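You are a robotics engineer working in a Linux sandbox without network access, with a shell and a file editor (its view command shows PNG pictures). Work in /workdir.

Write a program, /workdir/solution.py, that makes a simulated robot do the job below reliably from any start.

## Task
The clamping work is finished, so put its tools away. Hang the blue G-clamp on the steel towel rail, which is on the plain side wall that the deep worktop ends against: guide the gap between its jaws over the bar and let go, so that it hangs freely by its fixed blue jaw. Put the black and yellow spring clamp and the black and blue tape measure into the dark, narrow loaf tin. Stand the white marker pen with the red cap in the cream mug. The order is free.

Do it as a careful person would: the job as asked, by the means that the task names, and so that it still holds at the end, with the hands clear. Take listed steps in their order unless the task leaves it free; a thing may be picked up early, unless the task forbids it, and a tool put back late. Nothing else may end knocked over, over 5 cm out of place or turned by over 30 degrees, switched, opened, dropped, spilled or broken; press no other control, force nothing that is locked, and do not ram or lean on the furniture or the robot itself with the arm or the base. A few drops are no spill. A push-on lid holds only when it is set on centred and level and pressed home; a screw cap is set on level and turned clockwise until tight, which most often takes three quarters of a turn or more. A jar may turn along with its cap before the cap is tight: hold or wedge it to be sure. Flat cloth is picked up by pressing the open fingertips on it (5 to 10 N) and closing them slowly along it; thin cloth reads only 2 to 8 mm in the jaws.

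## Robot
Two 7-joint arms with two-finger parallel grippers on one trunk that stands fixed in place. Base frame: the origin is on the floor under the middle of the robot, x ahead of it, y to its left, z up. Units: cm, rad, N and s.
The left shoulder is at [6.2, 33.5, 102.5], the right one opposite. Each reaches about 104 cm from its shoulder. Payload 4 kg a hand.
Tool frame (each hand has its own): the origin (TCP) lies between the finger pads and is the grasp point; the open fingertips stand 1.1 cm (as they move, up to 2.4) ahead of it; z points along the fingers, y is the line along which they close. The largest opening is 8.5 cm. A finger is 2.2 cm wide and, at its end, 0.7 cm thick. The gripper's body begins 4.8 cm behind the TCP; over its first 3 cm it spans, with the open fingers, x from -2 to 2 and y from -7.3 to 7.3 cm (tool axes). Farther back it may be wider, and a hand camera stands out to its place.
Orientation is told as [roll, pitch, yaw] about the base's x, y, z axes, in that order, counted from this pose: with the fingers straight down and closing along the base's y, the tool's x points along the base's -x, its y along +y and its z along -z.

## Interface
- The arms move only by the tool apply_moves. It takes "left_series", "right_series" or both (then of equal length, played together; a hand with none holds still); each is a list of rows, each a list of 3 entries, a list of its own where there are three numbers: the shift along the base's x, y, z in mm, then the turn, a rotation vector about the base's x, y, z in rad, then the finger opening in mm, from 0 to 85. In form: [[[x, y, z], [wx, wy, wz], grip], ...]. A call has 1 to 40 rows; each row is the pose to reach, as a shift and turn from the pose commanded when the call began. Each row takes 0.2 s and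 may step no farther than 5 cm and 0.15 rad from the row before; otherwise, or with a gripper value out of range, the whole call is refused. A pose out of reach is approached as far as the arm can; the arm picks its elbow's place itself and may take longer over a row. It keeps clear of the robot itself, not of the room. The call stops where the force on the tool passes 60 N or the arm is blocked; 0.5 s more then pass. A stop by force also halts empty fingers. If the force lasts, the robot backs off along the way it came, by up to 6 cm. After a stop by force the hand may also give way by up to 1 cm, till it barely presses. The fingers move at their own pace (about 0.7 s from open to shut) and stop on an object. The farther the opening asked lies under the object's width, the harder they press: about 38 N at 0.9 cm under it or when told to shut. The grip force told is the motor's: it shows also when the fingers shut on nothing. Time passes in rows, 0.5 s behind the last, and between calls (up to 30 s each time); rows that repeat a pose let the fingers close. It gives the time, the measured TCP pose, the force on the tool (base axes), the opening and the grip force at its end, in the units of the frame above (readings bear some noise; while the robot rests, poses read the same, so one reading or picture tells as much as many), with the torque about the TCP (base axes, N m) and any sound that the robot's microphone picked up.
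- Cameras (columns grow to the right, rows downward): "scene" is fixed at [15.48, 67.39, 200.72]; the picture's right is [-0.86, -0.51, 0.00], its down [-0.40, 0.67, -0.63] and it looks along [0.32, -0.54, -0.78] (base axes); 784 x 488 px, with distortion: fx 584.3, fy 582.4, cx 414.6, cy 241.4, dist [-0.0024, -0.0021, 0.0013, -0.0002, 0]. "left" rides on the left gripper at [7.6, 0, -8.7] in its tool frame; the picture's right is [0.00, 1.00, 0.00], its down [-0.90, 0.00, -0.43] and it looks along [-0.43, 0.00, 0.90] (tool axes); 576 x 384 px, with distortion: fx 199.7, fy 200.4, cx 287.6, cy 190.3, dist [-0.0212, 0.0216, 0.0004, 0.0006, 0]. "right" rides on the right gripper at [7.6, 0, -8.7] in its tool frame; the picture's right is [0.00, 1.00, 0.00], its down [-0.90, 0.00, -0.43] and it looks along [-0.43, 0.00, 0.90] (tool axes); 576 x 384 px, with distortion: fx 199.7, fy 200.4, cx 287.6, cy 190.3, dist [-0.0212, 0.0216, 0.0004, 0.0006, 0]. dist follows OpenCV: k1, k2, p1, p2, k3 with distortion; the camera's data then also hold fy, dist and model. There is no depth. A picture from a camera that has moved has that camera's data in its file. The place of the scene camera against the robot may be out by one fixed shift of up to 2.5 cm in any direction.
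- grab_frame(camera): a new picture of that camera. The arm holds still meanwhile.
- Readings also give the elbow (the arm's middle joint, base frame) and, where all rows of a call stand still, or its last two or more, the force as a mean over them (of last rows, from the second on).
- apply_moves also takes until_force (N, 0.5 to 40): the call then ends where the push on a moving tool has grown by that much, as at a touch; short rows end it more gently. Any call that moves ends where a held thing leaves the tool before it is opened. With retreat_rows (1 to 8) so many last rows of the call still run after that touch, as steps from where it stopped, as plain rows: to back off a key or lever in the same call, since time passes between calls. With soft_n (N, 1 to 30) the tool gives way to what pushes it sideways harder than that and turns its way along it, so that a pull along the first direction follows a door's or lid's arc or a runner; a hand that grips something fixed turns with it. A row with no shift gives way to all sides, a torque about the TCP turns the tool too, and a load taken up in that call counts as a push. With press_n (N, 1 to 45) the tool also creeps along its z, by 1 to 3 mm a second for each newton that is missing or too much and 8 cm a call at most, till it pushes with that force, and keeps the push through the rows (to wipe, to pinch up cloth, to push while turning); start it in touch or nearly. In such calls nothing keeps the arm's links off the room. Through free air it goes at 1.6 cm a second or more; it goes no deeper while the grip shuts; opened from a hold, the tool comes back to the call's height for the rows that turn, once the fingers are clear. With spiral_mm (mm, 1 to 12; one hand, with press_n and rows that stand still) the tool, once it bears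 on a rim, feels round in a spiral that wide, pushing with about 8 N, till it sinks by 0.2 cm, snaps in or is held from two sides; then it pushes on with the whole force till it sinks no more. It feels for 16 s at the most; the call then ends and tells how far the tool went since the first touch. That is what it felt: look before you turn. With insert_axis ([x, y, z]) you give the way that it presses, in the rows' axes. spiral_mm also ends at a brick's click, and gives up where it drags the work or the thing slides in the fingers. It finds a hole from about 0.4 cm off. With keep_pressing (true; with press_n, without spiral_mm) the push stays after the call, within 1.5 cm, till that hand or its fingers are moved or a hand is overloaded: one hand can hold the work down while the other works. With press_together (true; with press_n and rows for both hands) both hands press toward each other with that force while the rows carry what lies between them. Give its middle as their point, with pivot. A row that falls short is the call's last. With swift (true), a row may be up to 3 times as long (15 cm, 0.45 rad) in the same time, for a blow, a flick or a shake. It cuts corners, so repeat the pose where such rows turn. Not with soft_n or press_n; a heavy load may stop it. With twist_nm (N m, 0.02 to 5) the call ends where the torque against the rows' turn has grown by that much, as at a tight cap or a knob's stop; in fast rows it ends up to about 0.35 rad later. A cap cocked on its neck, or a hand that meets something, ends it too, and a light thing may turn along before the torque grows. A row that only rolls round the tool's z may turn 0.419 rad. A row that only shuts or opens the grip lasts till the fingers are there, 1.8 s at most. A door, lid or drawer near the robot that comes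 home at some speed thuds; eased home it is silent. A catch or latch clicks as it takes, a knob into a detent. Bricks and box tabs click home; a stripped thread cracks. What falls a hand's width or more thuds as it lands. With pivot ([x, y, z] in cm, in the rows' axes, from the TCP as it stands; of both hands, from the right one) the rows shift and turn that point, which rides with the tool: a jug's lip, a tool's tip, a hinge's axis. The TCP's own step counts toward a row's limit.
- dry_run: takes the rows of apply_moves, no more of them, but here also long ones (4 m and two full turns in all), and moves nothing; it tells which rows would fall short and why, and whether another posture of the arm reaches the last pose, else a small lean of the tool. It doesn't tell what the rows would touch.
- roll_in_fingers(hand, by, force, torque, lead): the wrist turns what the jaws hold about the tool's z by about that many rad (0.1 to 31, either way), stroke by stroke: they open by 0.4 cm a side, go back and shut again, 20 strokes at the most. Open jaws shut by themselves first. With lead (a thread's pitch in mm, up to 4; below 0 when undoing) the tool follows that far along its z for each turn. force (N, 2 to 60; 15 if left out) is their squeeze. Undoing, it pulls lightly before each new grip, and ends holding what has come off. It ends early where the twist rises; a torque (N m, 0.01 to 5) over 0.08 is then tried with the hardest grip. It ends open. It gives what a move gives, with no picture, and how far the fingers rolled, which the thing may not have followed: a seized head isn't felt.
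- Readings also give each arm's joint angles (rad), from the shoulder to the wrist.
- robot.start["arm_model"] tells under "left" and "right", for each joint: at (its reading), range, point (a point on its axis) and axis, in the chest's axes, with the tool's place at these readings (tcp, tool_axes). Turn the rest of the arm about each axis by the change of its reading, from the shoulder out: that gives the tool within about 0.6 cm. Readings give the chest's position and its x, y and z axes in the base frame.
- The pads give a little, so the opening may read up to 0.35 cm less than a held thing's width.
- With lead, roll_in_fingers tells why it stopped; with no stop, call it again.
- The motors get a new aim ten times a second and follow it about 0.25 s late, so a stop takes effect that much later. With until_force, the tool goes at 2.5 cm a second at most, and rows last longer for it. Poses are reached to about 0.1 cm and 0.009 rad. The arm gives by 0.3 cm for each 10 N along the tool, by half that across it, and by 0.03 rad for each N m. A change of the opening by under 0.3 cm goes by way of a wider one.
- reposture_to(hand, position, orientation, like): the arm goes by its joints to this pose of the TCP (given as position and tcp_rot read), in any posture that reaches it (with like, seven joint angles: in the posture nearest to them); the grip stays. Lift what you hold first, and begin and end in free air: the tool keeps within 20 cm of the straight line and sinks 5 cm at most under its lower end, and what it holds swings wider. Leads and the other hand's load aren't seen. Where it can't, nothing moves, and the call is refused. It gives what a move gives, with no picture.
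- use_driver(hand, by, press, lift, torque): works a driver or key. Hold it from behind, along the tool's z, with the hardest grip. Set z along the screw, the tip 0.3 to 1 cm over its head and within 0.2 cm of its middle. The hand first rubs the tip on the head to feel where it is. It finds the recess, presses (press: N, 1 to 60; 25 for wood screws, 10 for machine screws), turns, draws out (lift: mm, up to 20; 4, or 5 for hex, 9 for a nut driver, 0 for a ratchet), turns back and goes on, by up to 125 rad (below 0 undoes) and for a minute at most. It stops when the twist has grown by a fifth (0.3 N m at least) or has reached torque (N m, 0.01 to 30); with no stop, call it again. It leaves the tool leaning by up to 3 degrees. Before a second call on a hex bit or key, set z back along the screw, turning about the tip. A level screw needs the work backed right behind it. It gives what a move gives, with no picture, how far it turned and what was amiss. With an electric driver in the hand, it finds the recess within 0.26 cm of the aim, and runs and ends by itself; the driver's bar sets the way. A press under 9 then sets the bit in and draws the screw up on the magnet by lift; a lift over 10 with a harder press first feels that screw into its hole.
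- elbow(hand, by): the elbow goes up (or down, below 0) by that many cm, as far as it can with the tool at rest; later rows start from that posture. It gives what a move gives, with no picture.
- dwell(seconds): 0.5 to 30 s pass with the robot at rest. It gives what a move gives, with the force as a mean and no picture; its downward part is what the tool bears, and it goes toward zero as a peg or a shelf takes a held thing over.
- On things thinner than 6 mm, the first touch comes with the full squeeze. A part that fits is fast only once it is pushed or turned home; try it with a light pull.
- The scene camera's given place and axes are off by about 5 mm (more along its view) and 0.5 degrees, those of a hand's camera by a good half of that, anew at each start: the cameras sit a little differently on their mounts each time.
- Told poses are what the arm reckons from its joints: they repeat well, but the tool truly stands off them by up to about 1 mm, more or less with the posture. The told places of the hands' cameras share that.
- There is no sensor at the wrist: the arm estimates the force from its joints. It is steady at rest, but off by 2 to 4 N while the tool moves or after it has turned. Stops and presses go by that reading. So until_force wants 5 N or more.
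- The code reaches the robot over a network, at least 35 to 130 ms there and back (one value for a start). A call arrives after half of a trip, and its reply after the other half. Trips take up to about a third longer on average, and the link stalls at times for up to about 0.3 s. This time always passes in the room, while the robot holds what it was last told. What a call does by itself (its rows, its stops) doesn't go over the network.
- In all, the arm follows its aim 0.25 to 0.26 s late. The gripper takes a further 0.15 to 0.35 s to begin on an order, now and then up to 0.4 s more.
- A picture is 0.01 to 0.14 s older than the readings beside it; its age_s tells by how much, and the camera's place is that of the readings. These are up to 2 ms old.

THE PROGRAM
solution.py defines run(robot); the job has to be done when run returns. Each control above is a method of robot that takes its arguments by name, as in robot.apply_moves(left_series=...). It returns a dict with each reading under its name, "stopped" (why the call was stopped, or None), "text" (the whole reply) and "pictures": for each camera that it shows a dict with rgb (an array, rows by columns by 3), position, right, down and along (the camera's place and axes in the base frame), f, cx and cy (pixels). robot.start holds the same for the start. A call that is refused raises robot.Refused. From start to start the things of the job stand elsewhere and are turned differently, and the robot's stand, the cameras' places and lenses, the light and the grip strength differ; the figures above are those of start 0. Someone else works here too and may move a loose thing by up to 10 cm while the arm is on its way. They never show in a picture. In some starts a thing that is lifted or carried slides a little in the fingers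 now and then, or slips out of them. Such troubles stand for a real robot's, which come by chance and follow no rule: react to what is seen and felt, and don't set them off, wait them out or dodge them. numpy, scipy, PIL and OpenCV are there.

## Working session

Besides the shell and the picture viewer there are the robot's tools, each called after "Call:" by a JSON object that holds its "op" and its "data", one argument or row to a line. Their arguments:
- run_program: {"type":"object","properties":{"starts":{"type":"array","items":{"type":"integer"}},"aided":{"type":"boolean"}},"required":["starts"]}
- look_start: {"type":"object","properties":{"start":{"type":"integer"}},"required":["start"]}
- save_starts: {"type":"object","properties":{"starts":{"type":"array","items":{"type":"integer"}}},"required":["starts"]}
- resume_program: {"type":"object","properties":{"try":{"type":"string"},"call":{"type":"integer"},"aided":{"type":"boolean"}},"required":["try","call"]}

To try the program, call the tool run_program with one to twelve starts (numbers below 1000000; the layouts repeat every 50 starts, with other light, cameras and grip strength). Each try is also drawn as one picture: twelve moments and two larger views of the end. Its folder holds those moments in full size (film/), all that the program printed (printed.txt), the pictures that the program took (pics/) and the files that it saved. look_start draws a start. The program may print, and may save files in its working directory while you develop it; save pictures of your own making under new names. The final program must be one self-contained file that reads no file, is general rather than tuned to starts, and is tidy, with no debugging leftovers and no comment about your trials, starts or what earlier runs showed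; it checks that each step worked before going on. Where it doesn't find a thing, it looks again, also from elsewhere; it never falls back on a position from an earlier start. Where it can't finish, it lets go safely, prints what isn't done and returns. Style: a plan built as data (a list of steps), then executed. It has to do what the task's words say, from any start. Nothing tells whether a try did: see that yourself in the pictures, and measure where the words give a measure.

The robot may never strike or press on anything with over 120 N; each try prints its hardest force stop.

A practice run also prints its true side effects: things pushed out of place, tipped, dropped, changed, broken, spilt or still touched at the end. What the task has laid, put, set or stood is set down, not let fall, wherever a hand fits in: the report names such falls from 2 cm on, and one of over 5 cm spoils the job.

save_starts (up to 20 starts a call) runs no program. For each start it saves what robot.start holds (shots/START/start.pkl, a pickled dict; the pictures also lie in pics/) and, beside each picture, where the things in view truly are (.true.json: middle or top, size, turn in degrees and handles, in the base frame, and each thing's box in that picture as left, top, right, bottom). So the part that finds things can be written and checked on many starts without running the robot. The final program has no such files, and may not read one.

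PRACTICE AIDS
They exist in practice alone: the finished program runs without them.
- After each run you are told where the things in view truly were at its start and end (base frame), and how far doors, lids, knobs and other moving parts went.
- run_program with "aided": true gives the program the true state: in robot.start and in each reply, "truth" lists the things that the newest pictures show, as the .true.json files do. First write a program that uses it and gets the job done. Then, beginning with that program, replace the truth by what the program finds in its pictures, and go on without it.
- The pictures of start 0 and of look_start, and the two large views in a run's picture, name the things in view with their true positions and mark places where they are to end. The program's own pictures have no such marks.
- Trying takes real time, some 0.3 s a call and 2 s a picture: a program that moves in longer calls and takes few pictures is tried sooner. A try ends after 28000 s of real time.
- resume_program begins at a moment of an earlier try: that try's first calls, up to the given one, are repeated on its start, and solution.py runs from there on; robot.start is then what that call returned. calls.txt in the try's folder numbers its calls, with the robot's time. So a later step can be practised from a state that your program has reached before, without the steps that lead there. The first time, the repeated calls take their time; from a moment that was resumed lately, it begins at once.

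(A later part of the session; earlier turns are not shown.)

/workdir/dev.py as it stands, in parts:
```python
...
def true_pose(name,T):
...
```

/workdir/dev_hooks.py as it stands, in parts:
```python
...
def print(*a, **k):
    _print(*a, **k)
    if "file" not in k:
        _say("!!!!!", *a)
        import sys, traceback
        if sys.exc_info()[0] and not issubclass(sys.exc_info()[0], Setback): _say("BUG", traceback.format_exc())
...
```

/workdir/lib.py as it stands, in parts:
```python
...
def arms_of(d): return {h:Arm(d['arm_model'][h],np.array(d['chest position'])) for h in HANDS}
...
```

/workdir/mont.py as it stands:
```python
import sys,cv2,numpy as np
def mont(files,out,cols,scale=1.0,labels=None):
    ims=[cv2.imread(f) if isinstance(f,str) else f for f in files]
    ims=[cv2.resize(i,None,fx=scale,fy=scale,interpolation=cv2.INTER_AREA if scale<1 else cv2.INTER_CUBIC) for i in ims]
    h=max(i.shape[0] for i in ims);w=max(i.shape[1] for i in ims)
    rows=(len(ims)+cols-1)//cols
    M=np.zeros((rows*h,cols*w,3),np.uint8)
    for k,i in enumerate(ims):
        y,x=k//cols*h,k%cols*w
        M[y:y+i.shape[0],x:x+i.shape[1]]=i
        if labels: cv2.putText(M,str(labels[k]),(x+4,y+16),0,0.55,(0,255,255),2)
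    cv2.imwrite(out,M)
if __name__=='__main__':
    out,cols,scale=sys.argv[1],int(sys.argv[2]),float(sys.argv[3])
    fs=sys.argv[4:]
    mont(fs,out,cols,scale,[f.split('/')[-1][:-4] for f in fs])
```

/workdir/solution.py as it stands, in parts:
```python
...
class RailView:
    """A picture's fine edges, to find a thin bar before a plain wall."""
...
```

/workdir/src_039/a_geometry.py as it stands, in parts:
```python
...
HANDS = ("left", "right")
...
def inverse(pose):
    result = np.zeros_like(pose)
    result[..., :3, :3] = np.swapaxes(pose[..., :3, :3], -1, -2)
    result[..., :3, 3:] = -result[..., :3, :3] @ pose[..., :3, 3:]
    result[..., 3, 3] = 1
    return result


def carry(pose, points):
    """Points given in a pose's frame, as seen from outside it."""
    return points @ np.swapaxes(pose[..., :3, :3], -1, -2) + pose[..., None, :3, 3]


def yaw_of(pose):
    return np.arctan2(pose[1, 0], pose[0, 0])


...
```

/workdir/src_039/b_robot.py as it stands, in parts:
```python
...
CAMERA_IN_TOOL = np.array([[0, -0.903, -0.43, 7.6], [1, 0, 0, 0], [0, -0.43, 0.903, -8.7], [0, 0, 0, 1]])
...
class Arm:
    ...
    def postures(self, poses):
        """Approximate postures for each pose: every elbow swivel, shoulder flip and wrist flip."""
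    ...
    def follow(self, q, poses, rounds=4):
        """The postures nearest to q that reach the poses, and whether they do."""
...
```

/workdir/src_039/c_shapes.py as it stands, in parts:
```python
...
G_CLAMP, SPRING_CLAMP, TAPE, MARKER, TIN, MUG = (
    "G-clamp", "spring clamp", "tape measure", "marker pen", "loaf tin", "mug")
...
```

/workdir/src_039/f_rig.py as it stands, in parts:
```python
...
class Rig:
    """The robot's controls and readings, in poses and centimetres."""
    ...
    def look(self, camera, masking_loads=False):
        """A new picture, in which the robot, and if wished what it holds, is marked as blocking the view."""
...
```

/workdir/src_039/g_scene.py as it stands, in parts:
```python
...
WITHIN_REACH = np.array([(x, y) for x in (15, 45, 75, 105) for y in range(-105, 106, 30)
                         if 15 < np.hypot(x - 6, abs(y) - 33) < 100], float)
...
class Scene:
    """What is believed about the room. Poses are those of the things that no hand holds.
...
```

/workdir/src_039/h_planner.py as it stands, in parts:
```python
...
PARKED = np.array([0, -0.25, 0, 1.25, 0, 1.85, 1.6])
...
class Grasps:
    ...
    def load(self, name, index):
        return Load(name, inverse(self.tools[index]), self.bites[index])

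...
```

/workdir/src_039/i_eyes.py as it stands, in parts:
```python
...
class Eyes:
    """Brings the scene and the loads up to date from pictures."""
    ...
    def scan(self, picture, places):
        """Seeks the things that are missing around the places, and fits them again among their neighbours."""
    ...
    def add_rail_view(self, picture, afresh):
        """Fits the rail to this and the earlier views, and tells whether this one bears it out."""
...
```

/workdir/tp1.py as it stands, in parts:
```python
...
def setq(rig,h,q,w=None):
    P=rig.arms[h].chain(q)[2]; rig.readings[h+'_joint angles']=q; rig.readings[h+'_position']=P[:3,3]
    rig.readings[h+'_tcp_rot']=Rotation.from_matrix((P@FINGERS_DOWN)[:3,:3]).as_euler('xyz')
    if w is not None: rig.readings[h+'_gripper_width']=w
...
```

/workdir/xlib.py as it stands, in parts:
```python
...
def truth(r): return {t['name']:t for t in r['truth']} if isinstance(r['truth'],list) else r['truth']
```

View /workdir/view/a.png

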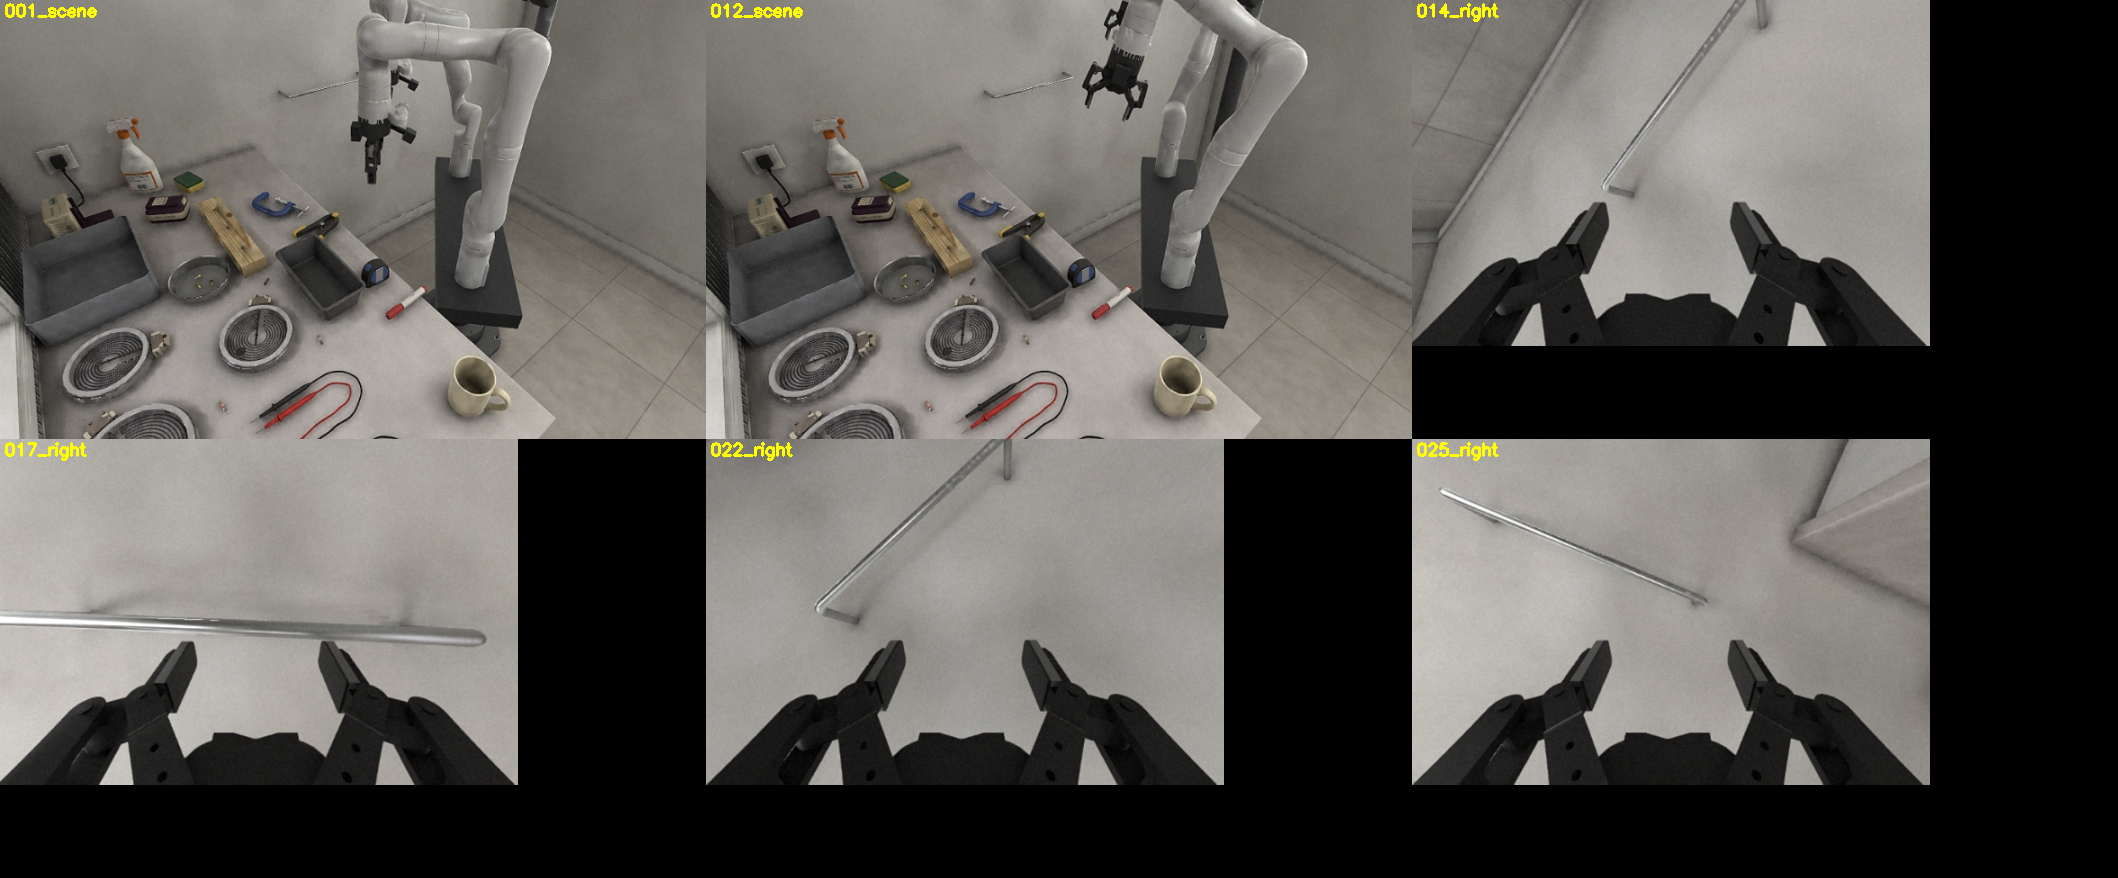

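```bash
cd /workdir && cat src/d_vision.py | sed -n 1,90p; cat runs/039_start40/pics/014_right.json; cat tp1.py; ls *.py *.sh
```

```text
# ------------------------------------------------------------------- vision

COLOUR_WEIGHTS = {"blue": 1.0, "yellow": 1.0, "red": 1.0, "red-dot": 1.0, "cream": 1.0,
                  "dark": 0.6, "hollow": 0.6, "shaded": 0.5, "steel": 0.4, "white": 0.3}


class Picture:
    """A camera picture as hue and lightness, with the distance at which the robot blocks each pixel."""

    def __init__(self, data, robot_balls):
        self.eye = np.array(data["position"], float)
        self.axes = np.array([data["right"], data["down"], data["along"]], float).T
        self.focal = np.array([data["f"], data.get("fy", data["f"])])
        self.centre = np.array([data["cx"], data["cy"]])
        self.lens = data.get("dist", np.zeros(5))
        logs = np.log(cv2.GaussianBlur(np.asarray(data["rgb"], np.float32), (0, 0), 0.7) + 6)
        self.light = logs.mean(axis=2)
        hue = logs[..., :2] - logs[..., 1:]
        hue -= np.median(hue[self.light > np.median(self.light)], axis=0)
        self.cover = self._cover(robot_balls)
        self.layers = np.dstack([hue, self.light, self.cover])

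    def _cover(self, balls):
        rows, columns = self.light.shape
        rays = self.rays(np.dstack(np.meshgrid(np.arange(1.5, columns, 4), np.arange(1.5, rows, 4))))
        cover = np.full(rays.shape[:2], 999, np.float32)
        for centre, radius in zip(balls[:, :3] - self.eye, balls[:, 3]):
            distance = np.linalg.norm(centre)
            if distance > radius + 2:
                hit = rays @ centre > np.sqrt(distance ** 2 - radius ** 2)
                cover[hit] = np.minimum(cover[hit], distance - radius)
        return cv2.resize(cover, (columns, rows), interpolation=cv2.INTER_NEAREST)

    def rays(self, pixels):
        plane = (pixels - self.centre) / self.focal
        return unit(plane @ self.axes[:, :2].T + self.axes[:, 2])

    def pixels(self, points):
        local = ((points - self.eye) @ self.axes).astype(np.float32)
        depth = np.maximum(local[..., 2], 1e-3)
        x, y = np.clip(local[..., 0] / depth, -3, 3), np.clip(local[..., 1] / depth, -3, 3)
        k1, k2, p1, p2, k3 = map(float, self.lens)
        r = np.minimum(x * x + y * y, 3.5)
        scale = 1 + r * (k1 + r * (k2 + r * k3))
        u = (x * scale + 2 * p1 * x * y + p2 * (r + 2 * x * x)) * float(self.focal[0]) + float(self.centre[0])
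        v = (y * scale + 2 * p2 * x * y + p1 * (r + 2 * y * y)) * float(self.focal[1]) + float(self.centre[1])
        return np.where(local[..., 2] > 1, u, np.float32(-9)), v

    def sample(self, layers, points):
        """The layers' values where a grid of points appears; zero outside the picture."""
        return cv2.remap(layers, *self.pixels(points), cv2.INTER_LINEAR)


def colour_maps(reddish, yellowish, light, glint, sparkle):
    """How surely each pixel shows each colour, from 0 to 1.

    light is relative to the wider surroundings and glint to the nearest ones; sparkle is fine contrast.
    """
    blue = ramp(-yellowish - 0.5 * reddish, 0.10, 0.30)
    yellow = ramp(yellowish - np.maximum(reddish - 0.2, 0), 0.20, 0.50)
    red = ramp(reddish - 0.7 * np.maximum(yellowish, 0), 0.15, 0.50)
    cream = ramp(yellowish, 0.03, 0.11) * ramp(reddish - 0.4 * yellowish, 0.14, 0.06)
    plain = 1 - np.maximum(np.maximum(blue, yellow), red)
    dark = plain * ramp(light, -0.35, -0.85)
    return {"blue": blue, "yellow": yellow, "red": red, "red-dot": red, "cream": cream,
            "shaded": cream * ramp(light, -0.15, -0.5), "dark": dark, "hollow": dark,
            "white": plain * ramp(glint, 0.0, 0.08), "steel": plain * ramp(sparkle, 0.015, 0.06)}


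@dataclass
class Sighting:
    """match: how well the visible share of the thing has its colours; outline: how well its edges fit."""
    pose: np.ndarray = None
    match: float = 0.0
    visible: float = 0.0
    outline: float = 0.0

    @property
    def merit(self):
        return self.match * self.visible + min(self.match, 0.15) * (1 - self.visible)

    @property
    def rank(self):
        return self.merit + self.outline

    @property
    def likeness(self):
        """How good the match is, however much of the thing shows."""
{"position": [47.2, -27.48, 133.76], "right": [0.8115, 0.0675, 0.5805], "down": [-0.348, -0.7423, 0.5727], "along": [0.4695, -0.6667, -0.5788], "f": 199.7, "cx": 287.6, "cy": 190.3, "fy": 200.4, "dist": [-0.0212, 0.0216, 0.0004, 0.0006, 0], "model": "radial", "age_s": 0.034}from lib import *
import warnings; warnings.simplefilter("ignore")
class Fake:
    Refused=RuntimeError
    def __init__(s,d): s.start=d
def setq(rig,h,q,w=None):
    P=rig.arms[h].chain(q)[2]; rig.readings[h+'_joint angles']=q; rig.readings[h+'_position']=P[:3,3]
    rig.readings[h+'_tcp_rot']=Rotation.from_matrix((P@FINGERS_DOWN)[:3,:3]).as_euler('xyz')
    if w is not None: rig.readings[h+'_gripper_width']=w
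def lean(P): return int(round(np.degrees(np.arccos(np.clip(-P[2,2],-1,1)))))
def desc(G):
    g=inverse(G.pose); p=g[:3,3]+g[:3,2]*1.5; return '(%.1f,%.0f %s)'%(p[0],p[1],'xyz'[abs(g[:3,1]).argmax()])
def trial(s,jit=0,seed=0,only=None):
    d,T=load(s); rig=Rig(Fake(d)); sc=Scene(); rng=np.random.default_rng(seed)
    sc.poses={n:true_pose(n,T) for n in SHAPES if true_pose(n,T) is not None}
    if MUG not in sc.poses: sc.poses[MUG]=sc.poses[TIN]@shift(-25,-8,0) if (sc.poses[TIN]@shift(-25,0,0))[1,3]>sc.poses[TIN][1,3] else sc.poses[TIN]@shift(25,8,0)
    for n in (only or []):
        if jit: a=rng.uniform(0,7); sc.poses[n]=shift(sc.poses[n][:3,3]+jit*np.array([np.cos(a),np.sin(a),0]))@turn(Z,rng.uniform(0,7))@shift(-sc.poses[n][:3,3])@sc.poses[n]
    sc.taken_from=dict(sc.poses); sc.last_seen=dict(sc.poses); sc.rail=true_pose('towel rail',T); sc.outline_bench(); pl=Planner(rig,sc); out=[]; notes=[]
    def go(st):
        o=other(st.hand)
        r=pl.route(st.hand,st.posture)
        if r is None: raise Setback('route')
        if st.hand in rig.loads and rig.loads[st.hand].name==G_CLAMP:
            W=np.concatenate([np.linspace(a,b,15) for a,b in zip(r,r[1:])]); P=rig.arms[st.hand].chain(W)[2]@rig.loads[st.hand].pose
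            N=EASY_SQUEEZE*np.sqrt(pl._present_grasp(st.hand).strain(SHAPES[G_CLAMP],P)); off=sc.exposure(P)>.5; D=-rig.arms[st.hand].chain(W)[2][:,2,2]; notes.append('N%d/%d,d%.1f,M%.1f'%(N.max(),N[off].max(initial=0),D[off].max(initial=0),np.sqrt(rig.arms[st.hand].overload(*rig.arms[st.hand].chain(W)[:2],7.).max())))
        setq(rig,st.hand,st.posture); return len(r)-2
    for h in HANDS: go(pl.parked[h])
    for n,home in ((G_CLAMP,RAIL),(SPRING_CLAMP,TIN),(TAPE,TIN),(MARKER,MUG)):
        if only and n not in only: continue
        t0=time.time(); txt=n[:2]+':'
        if only==[G_CLAMP]: [sc.poses.pop(m,None) for m in (SPRING_CLAMP,TAPE,MARKER)]
        try:
            k=0; st,G=pl.approach(n,home,k)
            while G is None:
                M=st.keys[-2]@inverse(st.keys[2]); M[2,3]=0; k+=1
                txt+='%s%s(w%.1f l%d c%.1f %dcm %ddeg) '%('DRAG' if st.width<0 else 'TURN',st.hand[0],st.width,lean(st.keys[2]),st.cost,apart(M@sc.poses[n],sc.poses[n])[0],np.degrees(yaw_of(M))); sc.poses[n]=M@sc.poses[n]
                if k>5: raise Setback('loop')
                st,G=pl.approach(n,home,k)
            h=st.hand; v=go(st)
            txt+='%s%s l%d r%d c%.1f'%(h[0].upper(),desc(G),lean(st.keys[2]),np.degrees(abs(np.arcsin(st.keys[2][2,1]))),st.cost)+(' rear%d'%np.degrees(apart(st.keys[2],st.keys[6])[1]+.01)).replace(' rear0','')
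            q=st.posture
            for K in st.keys: q=rig.arms[h].follow(q,K,8)[0]
            rig.loads[h]=G; txt+=' b%.2f'%G.bite; setq(rig,h,q,st.width); del sc.poses[n]
            for k in range(3):
                st=pl.place(h,home); lim=st.cost if st else np.inf
                ho=pl.handover(h,home,lim,k==1) if lim>HANDOVER_COST+1.5 and k<2 else None
                if not ho: break
                v+=go(ho[0]); setq(rig,other(h),rig.joints(other(h)),ho[1].opening); v+=go(ho[1]); del rig.loads[h]; setq(rig,h,rig.arms[h].follow(ho[0].posture,ho[0].keys[1])[0]); g=h; h=other(h)
                rig.loads[h]=ho[2]; setq(rig,h,rig.arms[h].follow(ho[1].posture,ho[1].keys[1])[0],ho[1].width); v+=go(pl.parked[g]); txt+=' >%s%s e%.1f'%(h[0].upper(),desc(ho[2]),sc.exposure(ho[1].keys[1]@ho[2].pose))+'(%d,%d)'%tuple((inverse(sc.bench)@ho[1].keys[1]@ho[2].pose)[[0,2],3])
            if st is None: raise Setback('no place')
            v+=go(st); P=st.keys[3]@rig.loads[h].pose; sc.poses[n]=P; sc.homes[n]=home; del rig.loads[h]
            txt+=' put l%d c%.1f'%(lean(st.keys[3]),st.cost)+(' z%.1f x%.1f yaw%d'%(P[2,3]-90,(inverse(sc.poses[TIN])@P)[0,3],np.degrees(yaw_of(inverse(sc.poses[TIN])@P))) if home==TIN else ' sk%d'%np.degrees(wrap(yaw_of(inverse(sc.rail)@P@turn(Z,np.pi/2))-np.pi/2)) if home==RAIL else '')
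            if home==TIN: sc.poses[n]=flat(P[0,3],P[1,3],yaw_of(P),90.4)@SHAPES[n].rests[0]
            v+=go(pl.parked[h]); txt+=' v%d'%v
        except Setback as e: txt+=' FAIL '+str(e); rig.loads.clear(); [setq(rig,h,pl.parked[h].posture) for h in HANDS]
        out.append(txt+' %.0fs'%(time.time()-t0))
    print(s,*out,' '.join(notes),sep=' | ',flush=True)
if __name__=='__main__':
    only=[n for n in SHAPES if n[:2] in os.environ.get('ONLY','')]
    for s in map(int,sys.argv[1:]): trial(s,only=only,jit=float(os.environ.get('JIT',0)),seed=s+100*int(os.environ.get('SEED',0)))
build.sh
creep.py
decoy.py
dev.py
dev_hooks.py
dist.py
drops.py
ds1.py
e1.py
e2.py
e3.py
e4.py
ed.py
exp1.py
exp2.py
exp3.py
exp4.py
exp5.py
exp_a.py
exp_d.py
exp_s.py
exp_t.py
g40.sh
gmap.py
gseq.py
holds.py
land.py
lane.py
lib.py
lint.py
mkres.py
mont.py
mstat.py
only_g.py
ov.py
sb.sh
solution.py
stats.py
stats2.py
strn.py
study.py
t1.py
t10.py
t11.py
t12.py
t2.py
t3.py
t4.py
t5.py
t6.py
t7.py
t8.py
t9.py
t_a.py
t_b.py
tab.py
tconf.py
tdrag.py
tin.py
tin2.py
tp1.py
tp2.py
tp3.py
tp4.py
tq.py
tr.sh
tr1.py
tsh.py
tsh2.py
ttilt.py
tv1.py
tv2.py
tv3.py
tv4.py
wid.py
wrapit.py
xlib.py
```

```bash
cd /workdir && cat src/b_robot.py; cat dev_hooks.py | head -80
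```

```text
# ------------------------------------------------------- the robot's shape

CAMERA_IN_TOOL = np.array([[0, -0.903, -0.43, 7.6], [1, 0, 0, 0], [0, -0.43, 0.903, -8.7], [0, 0, 0, 1]])
HAND_BODY = np.array([
    [0, 1.2, -6.6, 1.9], [0, -1.2, -6.6, 1.9], [0, 1.9, -8.6, 2.3], [0, -1.9, -8.6, 2.3],
    [0, 0, -12.3, 4.3], [0, 0, -16, 4.0], [0, 0, -20, 4.0], [0, 0, -24.5, 4.4],
    [8.1, 0, -10, 2.5], [-4.3, 0, -10.3, 2.8],
    [6, -3.3, -15.3, 2.4], [6, 0, -15.3, 2.4], [6, 3.3, -15.3, 2.4]])
TRUNK = [Box(shift(4.5, 0, 71), (13, 47, 3)), Box(shift(-4, 0, 112), (3, 3, 40)), Box(shift(-3, 0, 155), (7, 13, 9))]
WIDE_OPEN = 8.5


def fingertip(opening):
    """How far the fingertips stand ahead of the TCP; the linkage swings them forward as it shuts."""
    return np.sqrt(5.75 ** 2 - (opening / 2 - 0.57) ** 2) - 3.3


def finger_joints(opening):
    """Places (y, z) of one finger's tip, knuckle and crank."""
    tip, inner = fingertip(opening), opening / 2
    swing = np.arctan2(tip + 3.3, inner - 0.57) - 0.99
    return np.array([[inner, tip], [inner + 2.5, tip - 5.1],
                     [3.06 + 3.17 * np.cos(swing), 3.17 * np.sin(swing) - 8.35]])


def finger_balls(opening, spacing=1.3):
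    """Balls along the edges of both fingers and their linkages."""
    tip, knuckle, crank = finger_joints(opening)
    outlines = [(1.1, 0.0, [tip - [0, 3.7], tip]),
                (1.1, 0.0, [tip + [0.7, 0], tip + [0.7, -0.3]]),
                (0.6, 0.55, [tip + [0.8, -1.2], tip + [0.8, -4.0]]),
                (1.1, 0.65, [tip + [1.3, -4.5], knuckle]),
                (1.3, 0.7, [knuckle, crank])]
    return np.vstack([beads([[sx * half, sy * y, z] for y, z in line], radius, spacing)
                      for half, radius, line in outlines for sx in (-1, 1) for sy in (-1, 1)])


def hand_balls(opening):
    """A few generous balls around the whole hand."""
    tip, knuckle, crank = finger_joints(opening)
    line = [tip + [0.4, -0.8], tip + [0.8, -3.8], knuckle - [0.5, 0], crank]
    return np.vstack([beads([[0, side * y, z] for y, z in line], 1.4, 1.9) for side in (-1, 1)] + [HAND_BODY])


def hand_outline(opening):
    """Balls that fill what the hand can hide from a camera."""
    palm = [beads([[1.3, -2.6, z], [1.3, 2.6, z]], 1.1, 0.7) for z in (-5.5, -6.5)]
    return np.vstack([finger_balls(opening, 0.6) * [0.55, 1, 1, 0.55] + [0, 0, 0, 0.55], HAND_BODY] + palm)


class Arm:
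    """Kinematics of one arm; every method works on whole arrays of postures or poses."""

    SWIVELS = np.radians(np.arange(-90, 91, 15))
    LINKS = [(1, 3, 0.2, 6.0), (1, 3, 0.4, 5.5), (1, 3, 0.6, 5.5), (1, 3, 0.8, 6.0), (1, 3, 1.0, 7.0),
             (3, 5, 0.25, 6.0), (3, 5, 0.5, 5.0), (3, 5, 0.75, 5.0), (3, 5, 1.0, 6.0)]
    RADII = np.array([link[3] for link in LINKS])
    # The arm's own weight as it bears on elbow, wrist and TCP, and the moment that the shoulder holds with ease.
    WEIGHTS = np.array([19.4, 19.0, 10.3])
    STRENGTH = 3300.0

    def __init__(self, model, chest):
        self.points = np.array(model["point"] + [model["tcp"]], float)
        self.axes = unit(model["axis"])
        self.low, self.high = np.array(model["range"]).T
        tool = np.array(model["tool_axes"]).T
        for i, angle in enumerate(model["at"]):
            back = turn(self.axes[i], -angle)[:3, :3]
            self.points[i + 1:] = (self.points[i + 1:] - self.points[i]) @ back.T + self.points[i]
            self.axes[i + 1:] = self.axes[i + 1:] @ back.T
            tool = back @ tool
        self.points += chest
        self.tool = Rotation.from_matrix(tool).as_matrix()
        self.shoulder = np.r_[self.points[0, :2], self.points[1, 2]]
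        self.upper, self.fore, self.hand = np.diff(self.points[[1, 3, 5, 7], 2])
        self.sense = np.sign(self.axes.sum(axis=1))

    def chain(self, q):
        """Joint places, joint axes and tool pose."""
        rotation = np.broadcast_to(np.eye(3), q.shape[:-1] + (3, 3))
        places, axes = [np.broadcast_to(self.points[0], q.shape[:-1] + (3,))], []
        for i in range(7):
            axes.append(rotation @ self.axes[i])
            rotation = rotation @ turn(self.axes[i], q[..., i])[..., :3, :3]
            places.append(places[-1] + rotation @ (self.points[i + 1] - self.points[i]))
        pose = shift(places[-1])
        pose[..., :3, :3] = rotation @ self.tool
        return np.stack(places, axis=-2), np.stack(axes, axis=-2), pose

    def links(self, places):
        """Centres of the balls that cover the arm from shoulder to wrist."""
        return np.stack([(1 - share) * places[..., a, :] + share * places[..., b, :]
                         for a, b, share, _ in self.LINKS], axis=-2)

    def balls(self, q):
        """Balls that fill the arm from its mount to its wrist."""
        places = self.chain(q)[0]
        return beads([places[1] - 28 * Z, places[1], places[3], places[5]], 5.6, 5.0)

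    def own_gap(self, places, poses, balls):
        """Least distance of balls that ride on the tool from this arm's own upper arm."""
        offsets = carry(poses, balls[:, :3]) - places[..., 1:2, :]
        direction = unit(places[..., 3:4, :] - places[..., 1:2, :])
        along = (offsets * direction).sum(axis=-1, keepdims=True).clip(0, self.upper)
        return (np.linalg.norm(offsets - along * direction, axis=-1) - balls[:, 3]).min(axis=-1) - 6.0

    def overload(self, places, axes, weight):
        """Cost of a posture in which the shoulder may sag with a weight in the hand."""
        levers = np.cross(places[..., [3, 5, 7], :] - places[..., 1:2, :], Z)
        moment = abs((((self.WEIGHTS + weight * Z) @ levers) * axes[..., 1, :]).sum(axis=-1))
        return (np.maximum(moment - self.STRENGTH, 0) / 100) ** 2

    def drawn_in(self, poses, weight):
        """The poses, brought as near as they must be for the shoulder to hold up a weight."""
        out = (poses[:, :3, 3] - self.shoulder) * [1, 1, 0]
        excess = np.linalg.norm(out, axis=1) - self.STRENGTH / (self.WEIGHTS @ [0.4, 0.72, 1] + weight)
        return shift(-np.maximum(excess, 0)[:, None] * unit(out)) @ poses

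    def wrists(self, poses):
        return poses[..., :3, 3] - self.hand * poses[..., :3, 2]

    def slack(self, wrists):
        """How far each wrist is from being too far from, or too near to, the shoulder."""
        span = np.linalg.norm(wrists - self.shoulder, axis=-1)
        return np.minimum(self.upper + self.fore - span, span - 25.0)

    def eased(self, poses):
        """The poses, leant outward just enough to be within easy reach."""
        axes = unit(np.cross(poses[:, :3, 3] - self.shoulder, Z))
        poses = poses.copy()
        for _ in range(5):
            lean = spin(0.06 * axes * (self.slack(self.wrists(poses)) < 2.5)[:, None])
            poses[:, :3, :3] = lean[:, :3, :3] @ poses[:, :3, :3]
        return poses

    def margin(self, q):
        """Least angle left to a joint's end."""
        return np.minimum(q - self.low, self.high - q).min(axis=-1)

    def postures(self, poses):
        """Approximate postures for each pose: every elbow swivel, shoulder flip and wrist flip."""
        poses = poses[:, None]
        line = self.wrists(poses) - self.shoulder
        span = np.linalg.norm(line, axis=-1, keepdims=True)
        line = line / span
        rise = np.arccos(np.clip((self.upper ** 2 + span ** 2 - self.fore ** 2) / (2 * self.upper * span), -1, 1))
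        bend = np.arccos(np.clip((span ** 2 - self.upper ** 2 - self.fore ** 2) / (2 * self.upper * self.fore), -1, 1))
        side = unit(np.cross(line, Z))
        out = np.cos(self.SWIVELS)[:, None] * np.cross(side, line) + np.sin(self.SWIVELS)[:, None] * side
        upper, hinge = np.cos(rise) * line + np.sin(rise) * out, np.cross(out, line)
        shoulder = np.stack([np.cross(hinge, upper), hinge, upper], axis=-1)
        forearm = shoulder @ turn(Y, bend[..., 0])[..., :3, :3]
        wrist = np.swapaxes(forearm, -1, -2) @ poses[..., :3, :3] @ self.tool.T
        bend = np.broadcast_to(bend, upper.shape[:-1] + (1,))
        branches = [np.concatenate([self._euler(shoulder, a), bend, self._euler(wrist, b)], axis=-1)
                    for a in (1, -1) for b in (1, -1)]
        return wrap(np.concatenate(branches, axis=1) * self.sense)

    @staticmethod
    def _euler(m, sign):
        return np.stack([np.arctan2(sign * m[..., 1, 2], sign * m[..., 0, 2]),
                         sign * np.arccos(np.clip(m[..., 2, 2], -1, 1)),
                         np.arctan2(sign * m[..., 2, 1], -sign * m[..., 2, 0])], axis=-1)

    def follow(self, q, poses, rounds=4):
        """The postures nearest to q that reach the poses, and whether they do."""
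        for _ in range(rounds):
            places, axes, pose = self.chain(q)
            offset, vector = twist(pose, poses)
            jacobian = np.concatenate([np.cross(axes, places[..., 7:, :] - places[..., :7, :]) / 30, axes], axis=-1)
            error = np.concatenate([offset / 30, vector], axis=-1)[..., None]
            normal = np.swapaxes(jacobian, -1, -2) @ jacobian + 1e-3 * np.eye(6)
            q = q + np.clip((jacobian @ np.linalg.solve(normal, error))[..., 0], -0.4, 0.4)
        distance, angle = apart(self.chain(q)[2], poses)
        return q, (distance < 0.25) & (angle < 0.02)


# ===== development hooks (not part of the final program) =====
import pickle as _pickle, time as _time, functools as _ft
np.set_printoptions(precision=2, suppress=True, linewidth=200)
_D = dict(n=0, log=open("trace.txt", "w"), recs=[], job=None)
def _say(*a):
    t = _D["job"].rig.readings.get("time_s", 0) if _D["job"] else 0
    print("%6.1f" % t, "%3d" % _time.process_time(), *a, file=_D["log"], flush=True)
def _ps(P):
    return "None" if P is None else "(%.1f %.1f %.1f y%d)" % (*P[:3, 3], np.degrees(yaw_of(P)))
def _ss(s):
    return "%s m%.2f v%.2f o%.2f" % (_ps(s.pose), s.match, s.visible, s.outline)
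def _hook(cls, name, after=None, before=None):
    f = getattr(cls, name)
    @_ft.wraps(f)
    def g(self, *a, **k):
        if before: before(self, *a, **k)
        r = f(self, *a, **k)
        try:
            if after: after(self, r, *a, **k)
        except Exception as e: _say("hook error", name, repr(e))
        return r
    setattr(cls, name, g)
def _state(job):
    return dict(poses=dict(job.scene.poses), homes=dict(job.scene.homes), rail=job.scene.rail, shift=job.rig.scene_shift.copy(),
                loads={h: (l.name, l.pose.copy()) for h, l in job.rig.loads.items()}, bites={h: l.bite for h, l in job.rig.loads.items()},
                readings={k: v for k, v in job.rig.readings.items() if k not in ("pictures", "arm_model", "text")})
def _dump():
    _pickle.dump(_D["recs"], open("recs.pkl", "wb"))
def _looked(rig, picture, camera, **k):
    if _D["recs"]: _D["recs"][-1]["after"] = _state(_D["job"])
    picture.tag = "#%d%s" % (len(_D["recs"]), camera[0])
    _D["recs"].append(dict(camera=camera, before=_state(_D["job"]), options=k, truth=_D.get("truth")))
    _say("look", picture.tag, picture.eye.round(0)); _dump()
class _Spy:
    def __init__(s, robot): s._r = robot
    def __getattr__(s, n): return getattr(s._r, n)
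    def reposture_to(s, **k):
        try: return s._r.reposture_to(**k)
        except s._r.Refused:
            rig = _D["job"].rig; _say("REFUSED", k["hand"], "from", rig.joints(k["hand"]).tolist(), "to", np.round(k["like"], 2).tolist(), "other", rig.joints(other(k["hand"])).tolist()); raise
    def dwell(s, **k):
        _say("   dwell after:", (_D["job"].rig.readings.get("stopped") or "")[:200]); return s._r.dwell(**k)
    def grab_frame(s, **k):
        r = s._r.grab_frame(**k); _D["truth"] = r.get("truth"); return r
_hook(Job, "__init__", before=lambda s, robot: None, after=lambda s, r, robot: (_D.update(job=s), _pickle.dump({k: v for k, v in robot.start.items() if k != "pictures"}, open("start.pkl", "wb"))))
_hook(Rig, "look", _looked)
def _called(rig, r, control, **k):
    h = k.get("hand") or ("left" if "left_series" in k else "right")
    _say("  ", control[:6], h[0], _ps(rig.tool(h)), "w%.2f/%d" % (rig.opening(h), rig.readings[h + "_gripper_force"]), "F", np.round(rig.readings[h + "_ft_force"]), (rig.readings.get("stopped") or "")[:90],
         rig.readings.get("sound") or rig.readings.get("sounds") or "")
_hook(Rig, "_call", _called)
_hook(Eyes, "spot", lambda e, r, name, p, *a: _say("   spot", p.tag, name, _ss(r), "d%.2f" % (displacement(SHAPES[name], e.scene.poses[name], r.pose))))
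_hook(Eyes, "scan", lambda e, r, p, pl: _say("   scan", p.tag, *[n[:2] + _ps(P) for n, P in e.scene.poses.items()]))
_hook(Eyes, "confirm", lambda e, r, name, ps, t: _say("   confirm", *[p.tag for p in ps], name, r))
def _hold(G):
    g = inverse(G); return "at%s z%s y%s" % ((g[:3, 3] + 1.5 * g[:3, 2]).round(1), g[:3, 2].round(2), g[:3, 1].round(2))
_hook(Eyes, "fit_load", lambda e, r, h, ps: _say("   fit_load", *[p.tag for p in ps], "d%.2f" % displacement(SHAPES[e.rig.loads[h].name], _D["was"], e.rig.loads[h].pose), _hold(e.rig.loads[h].pose)), before=lambda e, h, ps: _D.update(was=e.rig.loads[h].pose))
_hook(Eyes, "add_rail_view", lambda e, r, p, afresh: _say("   rail", p.tag, r, _ps(e.scene.rail), max(_D.pop("sups", [[0]]), key=sum)))
_hook(Eyes, "at_home", lambda e, r, n, h, p: _say("   at_home", p.tag, n, r, _ps(e.scene.poses.get(n)), _D.get("judged")))
_hook(Patch, "judge", lambda s, r, pose: _D.update(judged=_ss(r)))
_fr = fit_rail
def fit_rail(views, pose):
    r = _fr(views, pose); _D.setdefault("sups", []).append(np.round(r[1], 2)); return r
def _st(s):
    return "None" if not s else "%s c%.1f lean%d w%.1f" % (s.hand, s.cost, np.degrees(np.arccos(np.clip(-s.keys[min(3, len(s.keys) - 1)][2, 2], -1, 1))), s.width)
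_hook(Planner, "pick", lambda p, r, n, *a: _say("   best grasp", n, _st(r[0])))
_hook(Planner, "approach", lambda p, r, n, *a: _say("PICK", n, _st(r[0]), _hold(r[1].pose), 'bite%.2f' % r[1].bite) if r[1] else
      _say("TURN" if r[0].width > 0 else "DRAG", n, _st(r[0]), "from", _ps(p.scene.poses[n]), "to", _ps(r[0].keys[-2] @ inverse(r[0].keys[2]) @ p.scene.poses[n]), "tip", (inverse(p.scene.poses[n]) @ r[0].keys[2] @ shift(0, 0, fingertip(0)))[:3, 3].round(1)))
_hook(Planner, "place", lambda p, r, h, home, *a: _say("PLACE", home, _st(r), _ps(r.keys[3] @ p.rig.loads[h].pose) if r else ""))
_hook(Planner, "handover", lambda p, r, *a, **k: _say("HANDOVER", _hold(r[2].pose) if r else None))
_hook(Planner, "viewpoint", lambda p, r, h, *a, **k: _say("   viewpoint", h, _st(r)))
_hook(Job, "carry_out", before=lambda j, step: _say("=====", step.title), after=lambda j, r, step: _say("=====", r))
_print = print
def print(*a, **k):
    _print(*a, **k)
    if "file" not in k:
        _say("!!!!!", *a)
        import sys, traceback
```

```bash
cd /workdir && cat lib.py | head -50; cat > trl.py <<'EOF'
from lib import *
import warnings, glob, json, re; warnings.simplefilter("ignore")
from tp1 import Fake, setq
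from PIL import Image
def pic(path):
    d=json.load(open(path+'.json')); d['rgb']=np.array(Image.open(path+'.png').convert('RGB')); return d
def err(P,T):
    if P is None: return 'None'
    E=inverse(T)@P
    return '(%5.1f %5.1f %5.1f y%4d)'%(*E[:3,3],np.degrees(yaw_of(E)))
class Replay(Fake):
    def grab_frame(s,camera): return {"pictures":{camera:s.next}}
def replay(run,verbose=True):
    s=int(re.search(r'start(\d+)',run).group(1)); d,T=load(s%50); truth=true_pose('towel rail',T)
    rb=Replay(d); rig=Rig(rb); sc=Scene(); eyes=Eyes(rig,sc); out=[]
    files=sorted(f[:-4] for f in glob.glob(run+'/pics/*.png') if not os.path.basename(f).startswith('000'))
    k=0
    for f in files[:5]:
        cam=f.split('_')[-1]; rb.next=pic(f)
        if cam=='scene':
            if k==1: [setq(rig,h,PARKED) for h in HANDS]
            p=rig.look('scene'); eyes.scan(p,WITHIN_REACH) if k==0 else None
            ok=eyes.add_rail_view(p,afresh=True) if sc.rail is None else '-'
        else:
            C=np.eye(4); C[:3,:3]=np.array([rb.next['right'],rb.next['down'],rb.next['along']]).T; C[:3,3]=rb.next['position']
            tool=C@inverse(CAMERA_IN_TOOL); arm=rig.arms[cam]; Q=arm.postures(tool[None])[0]; q=Q[6]; q=arm.follow(q,tool,8)[0]; setq(rig,cam,q)
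            p=rig.look(cam); ok=eyes.add_rail_view(p,afresh=k<4)
        k+=1
        out.append('%s %s %s d%d'%(cam[0],str(ok)[0],err(sc.rail,truth),np.linalg.norm(p.eye-truth[:3,3])))
    print(os.path.basename(run),*out,sep=' | ',flush=True)
if __name__=='__main__':
    for r in sys.argv[1:]: replay(r)
EOF
time python trl.py runs/039_start40
```

```text
import glob,time,sys
for f in sorted(glob.glob('/workdir/src/*.py')): exec(compile(open(f).read(),f,'exec'))
from dev import *
from mont import mont
np.set_printoptions(precision=2,suppress=True,linewidth=200)
def toolpose(d,h):
    P=shift(d[h+'_position']); P[:3,:3]=Rotation.from_euler('xyz',d[h+'_tcp_rot']).as_matrix(); return P@FINGERS_DOWN
def arms_of(d): return {h:Arm(d['arm_model'][h],np.array(d['chest position'])) for h in HANDS}
def balls_of(d,arms): return np.vstack([np.vstack([arms[h].balls(np.array(d[h+'_joint angles'])),carry_balls(toolpose(d,h),hand_outline(d[h+'_gripper_width']))]) for h in HANDS])
def overlay(c,items,k=2,cover=None):
    c=dict(c); c.update(f=c['f']*k,fy=c['fy']*k,cx=c['cx']*k+(k-1)/2,cy=c['cy']*k+(k-1)/2); im=cv2.resize(c['rgb'][...,::-1],None,fx=k,fy=k,interpolation=cv2.INTER_CUBIC)
    for n,P,col in items:
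        S=SHAPES[n]; L=np.zeros(im.shape[:2],np.uint8); W=carry(P,S.corners)
        if ((W-c['position'])@c['along']).min()<1: continue
        uv=np.clip(proj(c,W),-5000,5000); dep=np.linalg.norm(carry(P,S.middles)-c['position'],axis=1)
        for i in np.argsort(-dep):
            cl=S.parts[i].colour
            cv2.fillConvexPoly(L,cv2.convexHull((uv[S.spans[i]:S.spans[i+1]]*16).astype(np.int32)),1+S.colours.index(cl.split()[-1]) if cl else 9,shift=4)
        im[cv2.morphologyEx(L,cv2.MORPH_GRADIENT,np.ones((2,2)))>0]=col
    if cover is not None:
        L=cv2.resize((cover<900).astype(np.uint8),im.shape[1::-1],interpolation=0); im[cv2.morphologyEx(L,cv2.MORPH_GRADIENT,np.ones((2,2)))>0]=(255,0,255)
    return im
def perr(n,P,Q):
    a=np.degrees(apart(P,Q)[1])
    if SHAPES[n].symmetric: a=min(a,180-a)
    return P[:2,3]-Q[:2,3],a
039_start40 | s T ( -5.0 -15.8  -4.0 y   5) d171 | s - ( -5.0 -15.8  -4.0 y   5) d171 | r T (  2.0   3.0   3.4 y   0) d31 | r T (  0.3  -0.2   0.3 y  -1) d15 | r T (  0.1   0.1   0.2 y   0) d31
real	0m10.793s
user	0m10.782s
sys	0m0.128s
```

```bash
cd /workdir && cat > trl2.py <<'EOF'
import trl, lib, sys
from trl import *
_fr=lib.fit_rail
d,T=load(int(re.search(r'start(\d+)',sys.argv[1]).group(1))%50); truth=true_pose('towel rail',T)
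def fr(views,pose):
    r=_fr(views,pose); print('     fit from',err(pose,truth),'to',err(r[0],truth),np.round(r[1],2)); return r
lib.fit_rail=fr
_a=Eyes.add_rail_view
def a(s,p,afresh):
    r=_a(s,p,afresh); print('view',r,'at truth',np.round(_fr(s.rail_views if r else s.rail_views+[RailView(p)],truth)[1],2)); return r
Eyes.add_rail_view=a
replay(sys.argv[1])
EOF
python trl2.py runs/039_start40; diff runs/039_start40/solution.py solution.py && echo same
```

```text
     fit from ( -3.2 -14.6  -4.0 y  -6) to ( -5.9 -14.1  -3.5 y   3) [0.55]
     fit from (  0.0   0.7   2.0 y  -6) to ( -6.5 -14.9  -4.0 y   3) [0.55]
     fit from (  1.0  -9.8  -2.0 y  -6) to ( -5.0 -15.8  -4.0 y   5) [0.56]
     fit from ( 30.6 127.4   4.0 y 179) to ( 29.8 127.5   3.5 y 179) [0.42]
view True at truth [0.49]
     fit from ( -5.0 -15.8  -4.0 y   5) to ( -5.8 -15.9  -4.0 y   8) [ 0.55 -0.05]
     fit from (  2.5   3.5   4.0 y   0) to (  2.0   3.0   3.4 y   0) [0.46 0.49]
     fit from ( -0.2  -1.0   0.0 y   0) to (  0.0   0.1   0.3 y  -1) [0.23 0.6 ]
     fit from (  9.4   3.3   4.0 y  -8) to (  9.4   2.3   2.8 y  -1) [0.36 0.13]
     fit from ( -4.8 -14.4  -4.0 y  -6) to ( -4.4 -13.0  -3.7 y  -1) [0.51 0.05]
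view True at truth [0.24 0.6 ]
     fit from (  2.0   3.0   3.4 y   0) to (  2.1   2.9   3.3 y   0) [ 0.46  0.48 -0.22]
     fit from ( -0.2  -1.0   0.0 y   0) to (  0.3  -0.2   0.3 y  -1) [0.27 0.58 0.48]
     fit from (  2.5   3.5   4.0 y   0) to (  2.1   2.9   3.3 y   0) [ 0.46  0.49 -0.18]
     fit from ( -6.7   0.3   0.0 y   0) to (  0.0   0.1   0.3 y   0) [0.23 0.54 0.5 ]
     fit from (  6.1   0.3   0.0 y   0) to (  8.6  -1.4   0.4 y  -8) [0.22 0.13 0.42]
view True at truth [0.54 0.51]
     fit from (  0.3  -0.2   0.3 y  -1) to (  0.1   0.1   0.2 y   0) [0.55 0.48 0.63]
view True at truth [0.54 0.49 0.62]
039_start40 | s T ( -5.0 -15.8  -4.0 y   5) d171 | s - ( -5.0 -15.8  -4.0 y   5) d171 | r T (  2.0   3.0   3.4 y   0) d31 | r T (  0.3  -0.2   0.3 y  -1) d15 | r T (  0.1   0.1   0.2 y   0) d31
same
```

```bash
cd /workdir && (ONLY=sp,ta python tp1.py 44 & ONLY=sp,ta JIT=6 python tp1.py 44; wait); python - <<'EOF'
from lib import *
for s in range(50):
    try: d,T=load(s)
    except Exception as e: print(s,'none'); continue
    arms=arms_of(d); P=true_pose(TIN,T); R=true_pose('towel rail',T)
    print(s,'tin',P[:2,3].round(0),'yaw',int(np.degrees(yaw_of(P))),'dist',[int(np.linalg.norm((P[:3,3]-a.shoulder)[:2])) for a in arms.values()],'rail-shoulder',[int(carry(inverse(R),a.shoulder[None])[0,1]) for a in arms.values()])
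EOF
```

```text
44 | sp:L(-5.3,-4 y) l36 r0 c20.3 b1.01 >R(0.7,-0 y) e0.0(1,26) >L(-5.2,-4 y) e0.5(2,40) put l52 c7.3 z5.4 x-3.2 yaw171 v3 17s | ta:L(-0.5,-0 y) l48 r0 c3.8 b1.45 put l49 c2.6 z3.8 x7.2 yaw-90 v1 7s | 
44 | sp:L(-5.1,-3 y) l27 r23 c13.5 b0.01 put l52 c6.2 z4.4 x-2.4 yaw171 v0 12s | ta:L(0.0,0 y) l12 r11 c6.1 b1.30 put l50 c4.0 z5.2 x7.2 yaw-90 v1 14s | 
0 tin [89. 20.] yaw -90 dist [83, 98] rail-shoulder [90, 24]
1 tin [63. 42.] yaw -45 dist [57, 93] rail-shoulder [111, 64]
2 tin [89. 10.] yaw -90 dist [86, 93] rail-shoulder [100, 34]
3 tin [74. 25.] yaw -90 dist [68, 89] rail-shoulder [85, 19]
4 tin [69.  5.] yaw -90 dist [68, 73] rail-shoulder [105, 39]
5 tin [56. 42.] yaw -45 dist [50, 89] rail-shoulder [106, 59]
6 tin [45. 52.] yaw -45 dist [43, 93] rail-shoulder [91, 44]
7 tin [42. 56.] yaw -45 dist [42, 95] rail-shoulder [86, 39]
8 tin [45. 52.] yaw -45 dist [43, 93] rail-shoulder [91, 44]
9 tin [49. 56.] yaw -45 dist [48, 98] rail-shoulder [91, 44]
10 tin [56. 42.] yaw -45 dist [50, 89] rail-shoulder [106, 59]
11 tin [49. 42.] yaw -45 dist [43, 86] rail-shoulder [101, 54]
12 tin [79.  0.] yaw -90 dist [80, 80] rail-shoulder [110, 44]
13 tin [63. 35.] yaw -45 dist [56, 88] rail-shoulder [116, 69]
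14 tin [69. 20.] yaw -90 dist [64, 82] rail-shoulder [90, 24]
15 tin [49. 63.] yaw -45 dist [52, 105] rail-shoulder [86, 39]
16 tin [74. 25.] yaw -90 dist [68, 89] rail-shoulder [85, 19]
17 tin [63. 35.] yaw -45 dist [56, 88] rail-shoulder [116, 69]
18 tin [49. 56.] yaw -45 dist [48, 98] rail-shoulder [91, 44]
19 tin [69. 20.] yaw -90 dist [64, 82] rail-shoulder [90, 24]
20 tin [70. 42.] yaw -45 dist [64, 98] rail-shoulder [116, 69]
21 tin [74.  0.] yaw -90 dist [75, 75] rail-shoulder [110, 44]
22 tin [74.  5.] yaw -90 dist [73, 77] rail-shoulder [105, 39]
23 tin [69. 10.] yaw -90 dist [67, 76] rail-shoulder [100, 34]
24 tin [52. 59.] yaw -45 dist [53, 103] rail-shoulder [91, 44]
25 tin [45. 52.] yaw -45 dist [43, 93] rail-shoulder [91, 44]
26 tin [56. 49.] yaw -45 dist [52, 95] rail-shoulder [101, 54]
27 tin [49. 56.] yaw -45 dist [48, 98] rail-shoulder [91, 44]
28 tin [45. 59.] yaw -45 dist [47, 100] rail-shoulder [86, 39]
29 tin [64. 15.] yaw -90 dist [60, 75] rail-shoulder [95, 29]
30 tin [74.  0.] yaw -90 dist [75, 75] rail-shoulder [110, 44]
31 tin [63. 35.] yaw -45 dist [56, 88] rail-shoulder [116, 69]
32 tin [74.  5.] yaw -90 dist [73, 77] rail-shoulder [105, 39]
33 tin [70. 42.] yaw -45 dist [64, 98] rail-shoulder [116, 69]
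34 tin [56. 56.] yaw -45 dist [54, 101] rail-shoulder [96, 49]
35 tin [52. 59.] yaw -45 dist [53, 103] rail-shoulder [91, 44]
36 tin [56. 42.] yaw -45 dist [50, 89] rail-shoulder [106, 59]
37 tin [63. 35.] yaw -45 dist [56, 88] rail-shoulder [116, 69]
38 tin [45. 59.] yaw -45 dist [47, 100] rail-shoulder [86, 39]
39 tin [52. 59.] yaw -45 dist [53, 103] rail-shoulder [91, 44]
40 tin [49. 56.] yaw -45 dist [48, 98] rail-shoulder [91, 44]
41 tin [63. 35.] yaw -45 dist [56, 88] rail-shoulder [116, 69]
42 tin [45. 59.] yaw -45 dist [47, 100] rail-shoulder [86, 39]
43 tin [69. 10.] yaw -90 dist [67, 76] rail-shoulder [100, 34]
44 tin [94. 15.] yaw -90 dist [89, 100] rail-shoulder [95, 29]
45 tin [52. 52.] yaw -45 dist [50, 97] rail-shoulder [96, 49]
46 tin [42. 56.] yaw -45 dist [42, 95] rail-shoulder [86, 39]
47 tin [56. 42.] yaw -45 dist [50, 89] rail-shoulder [106, 59]
48 tin [63. 35.] yaw -45 dist [56, 88] rail-shoulder [116, 69]
49 tin [52. 59.] yaw -45 dist [53, 103] rail-shoulder [91, 44]
```

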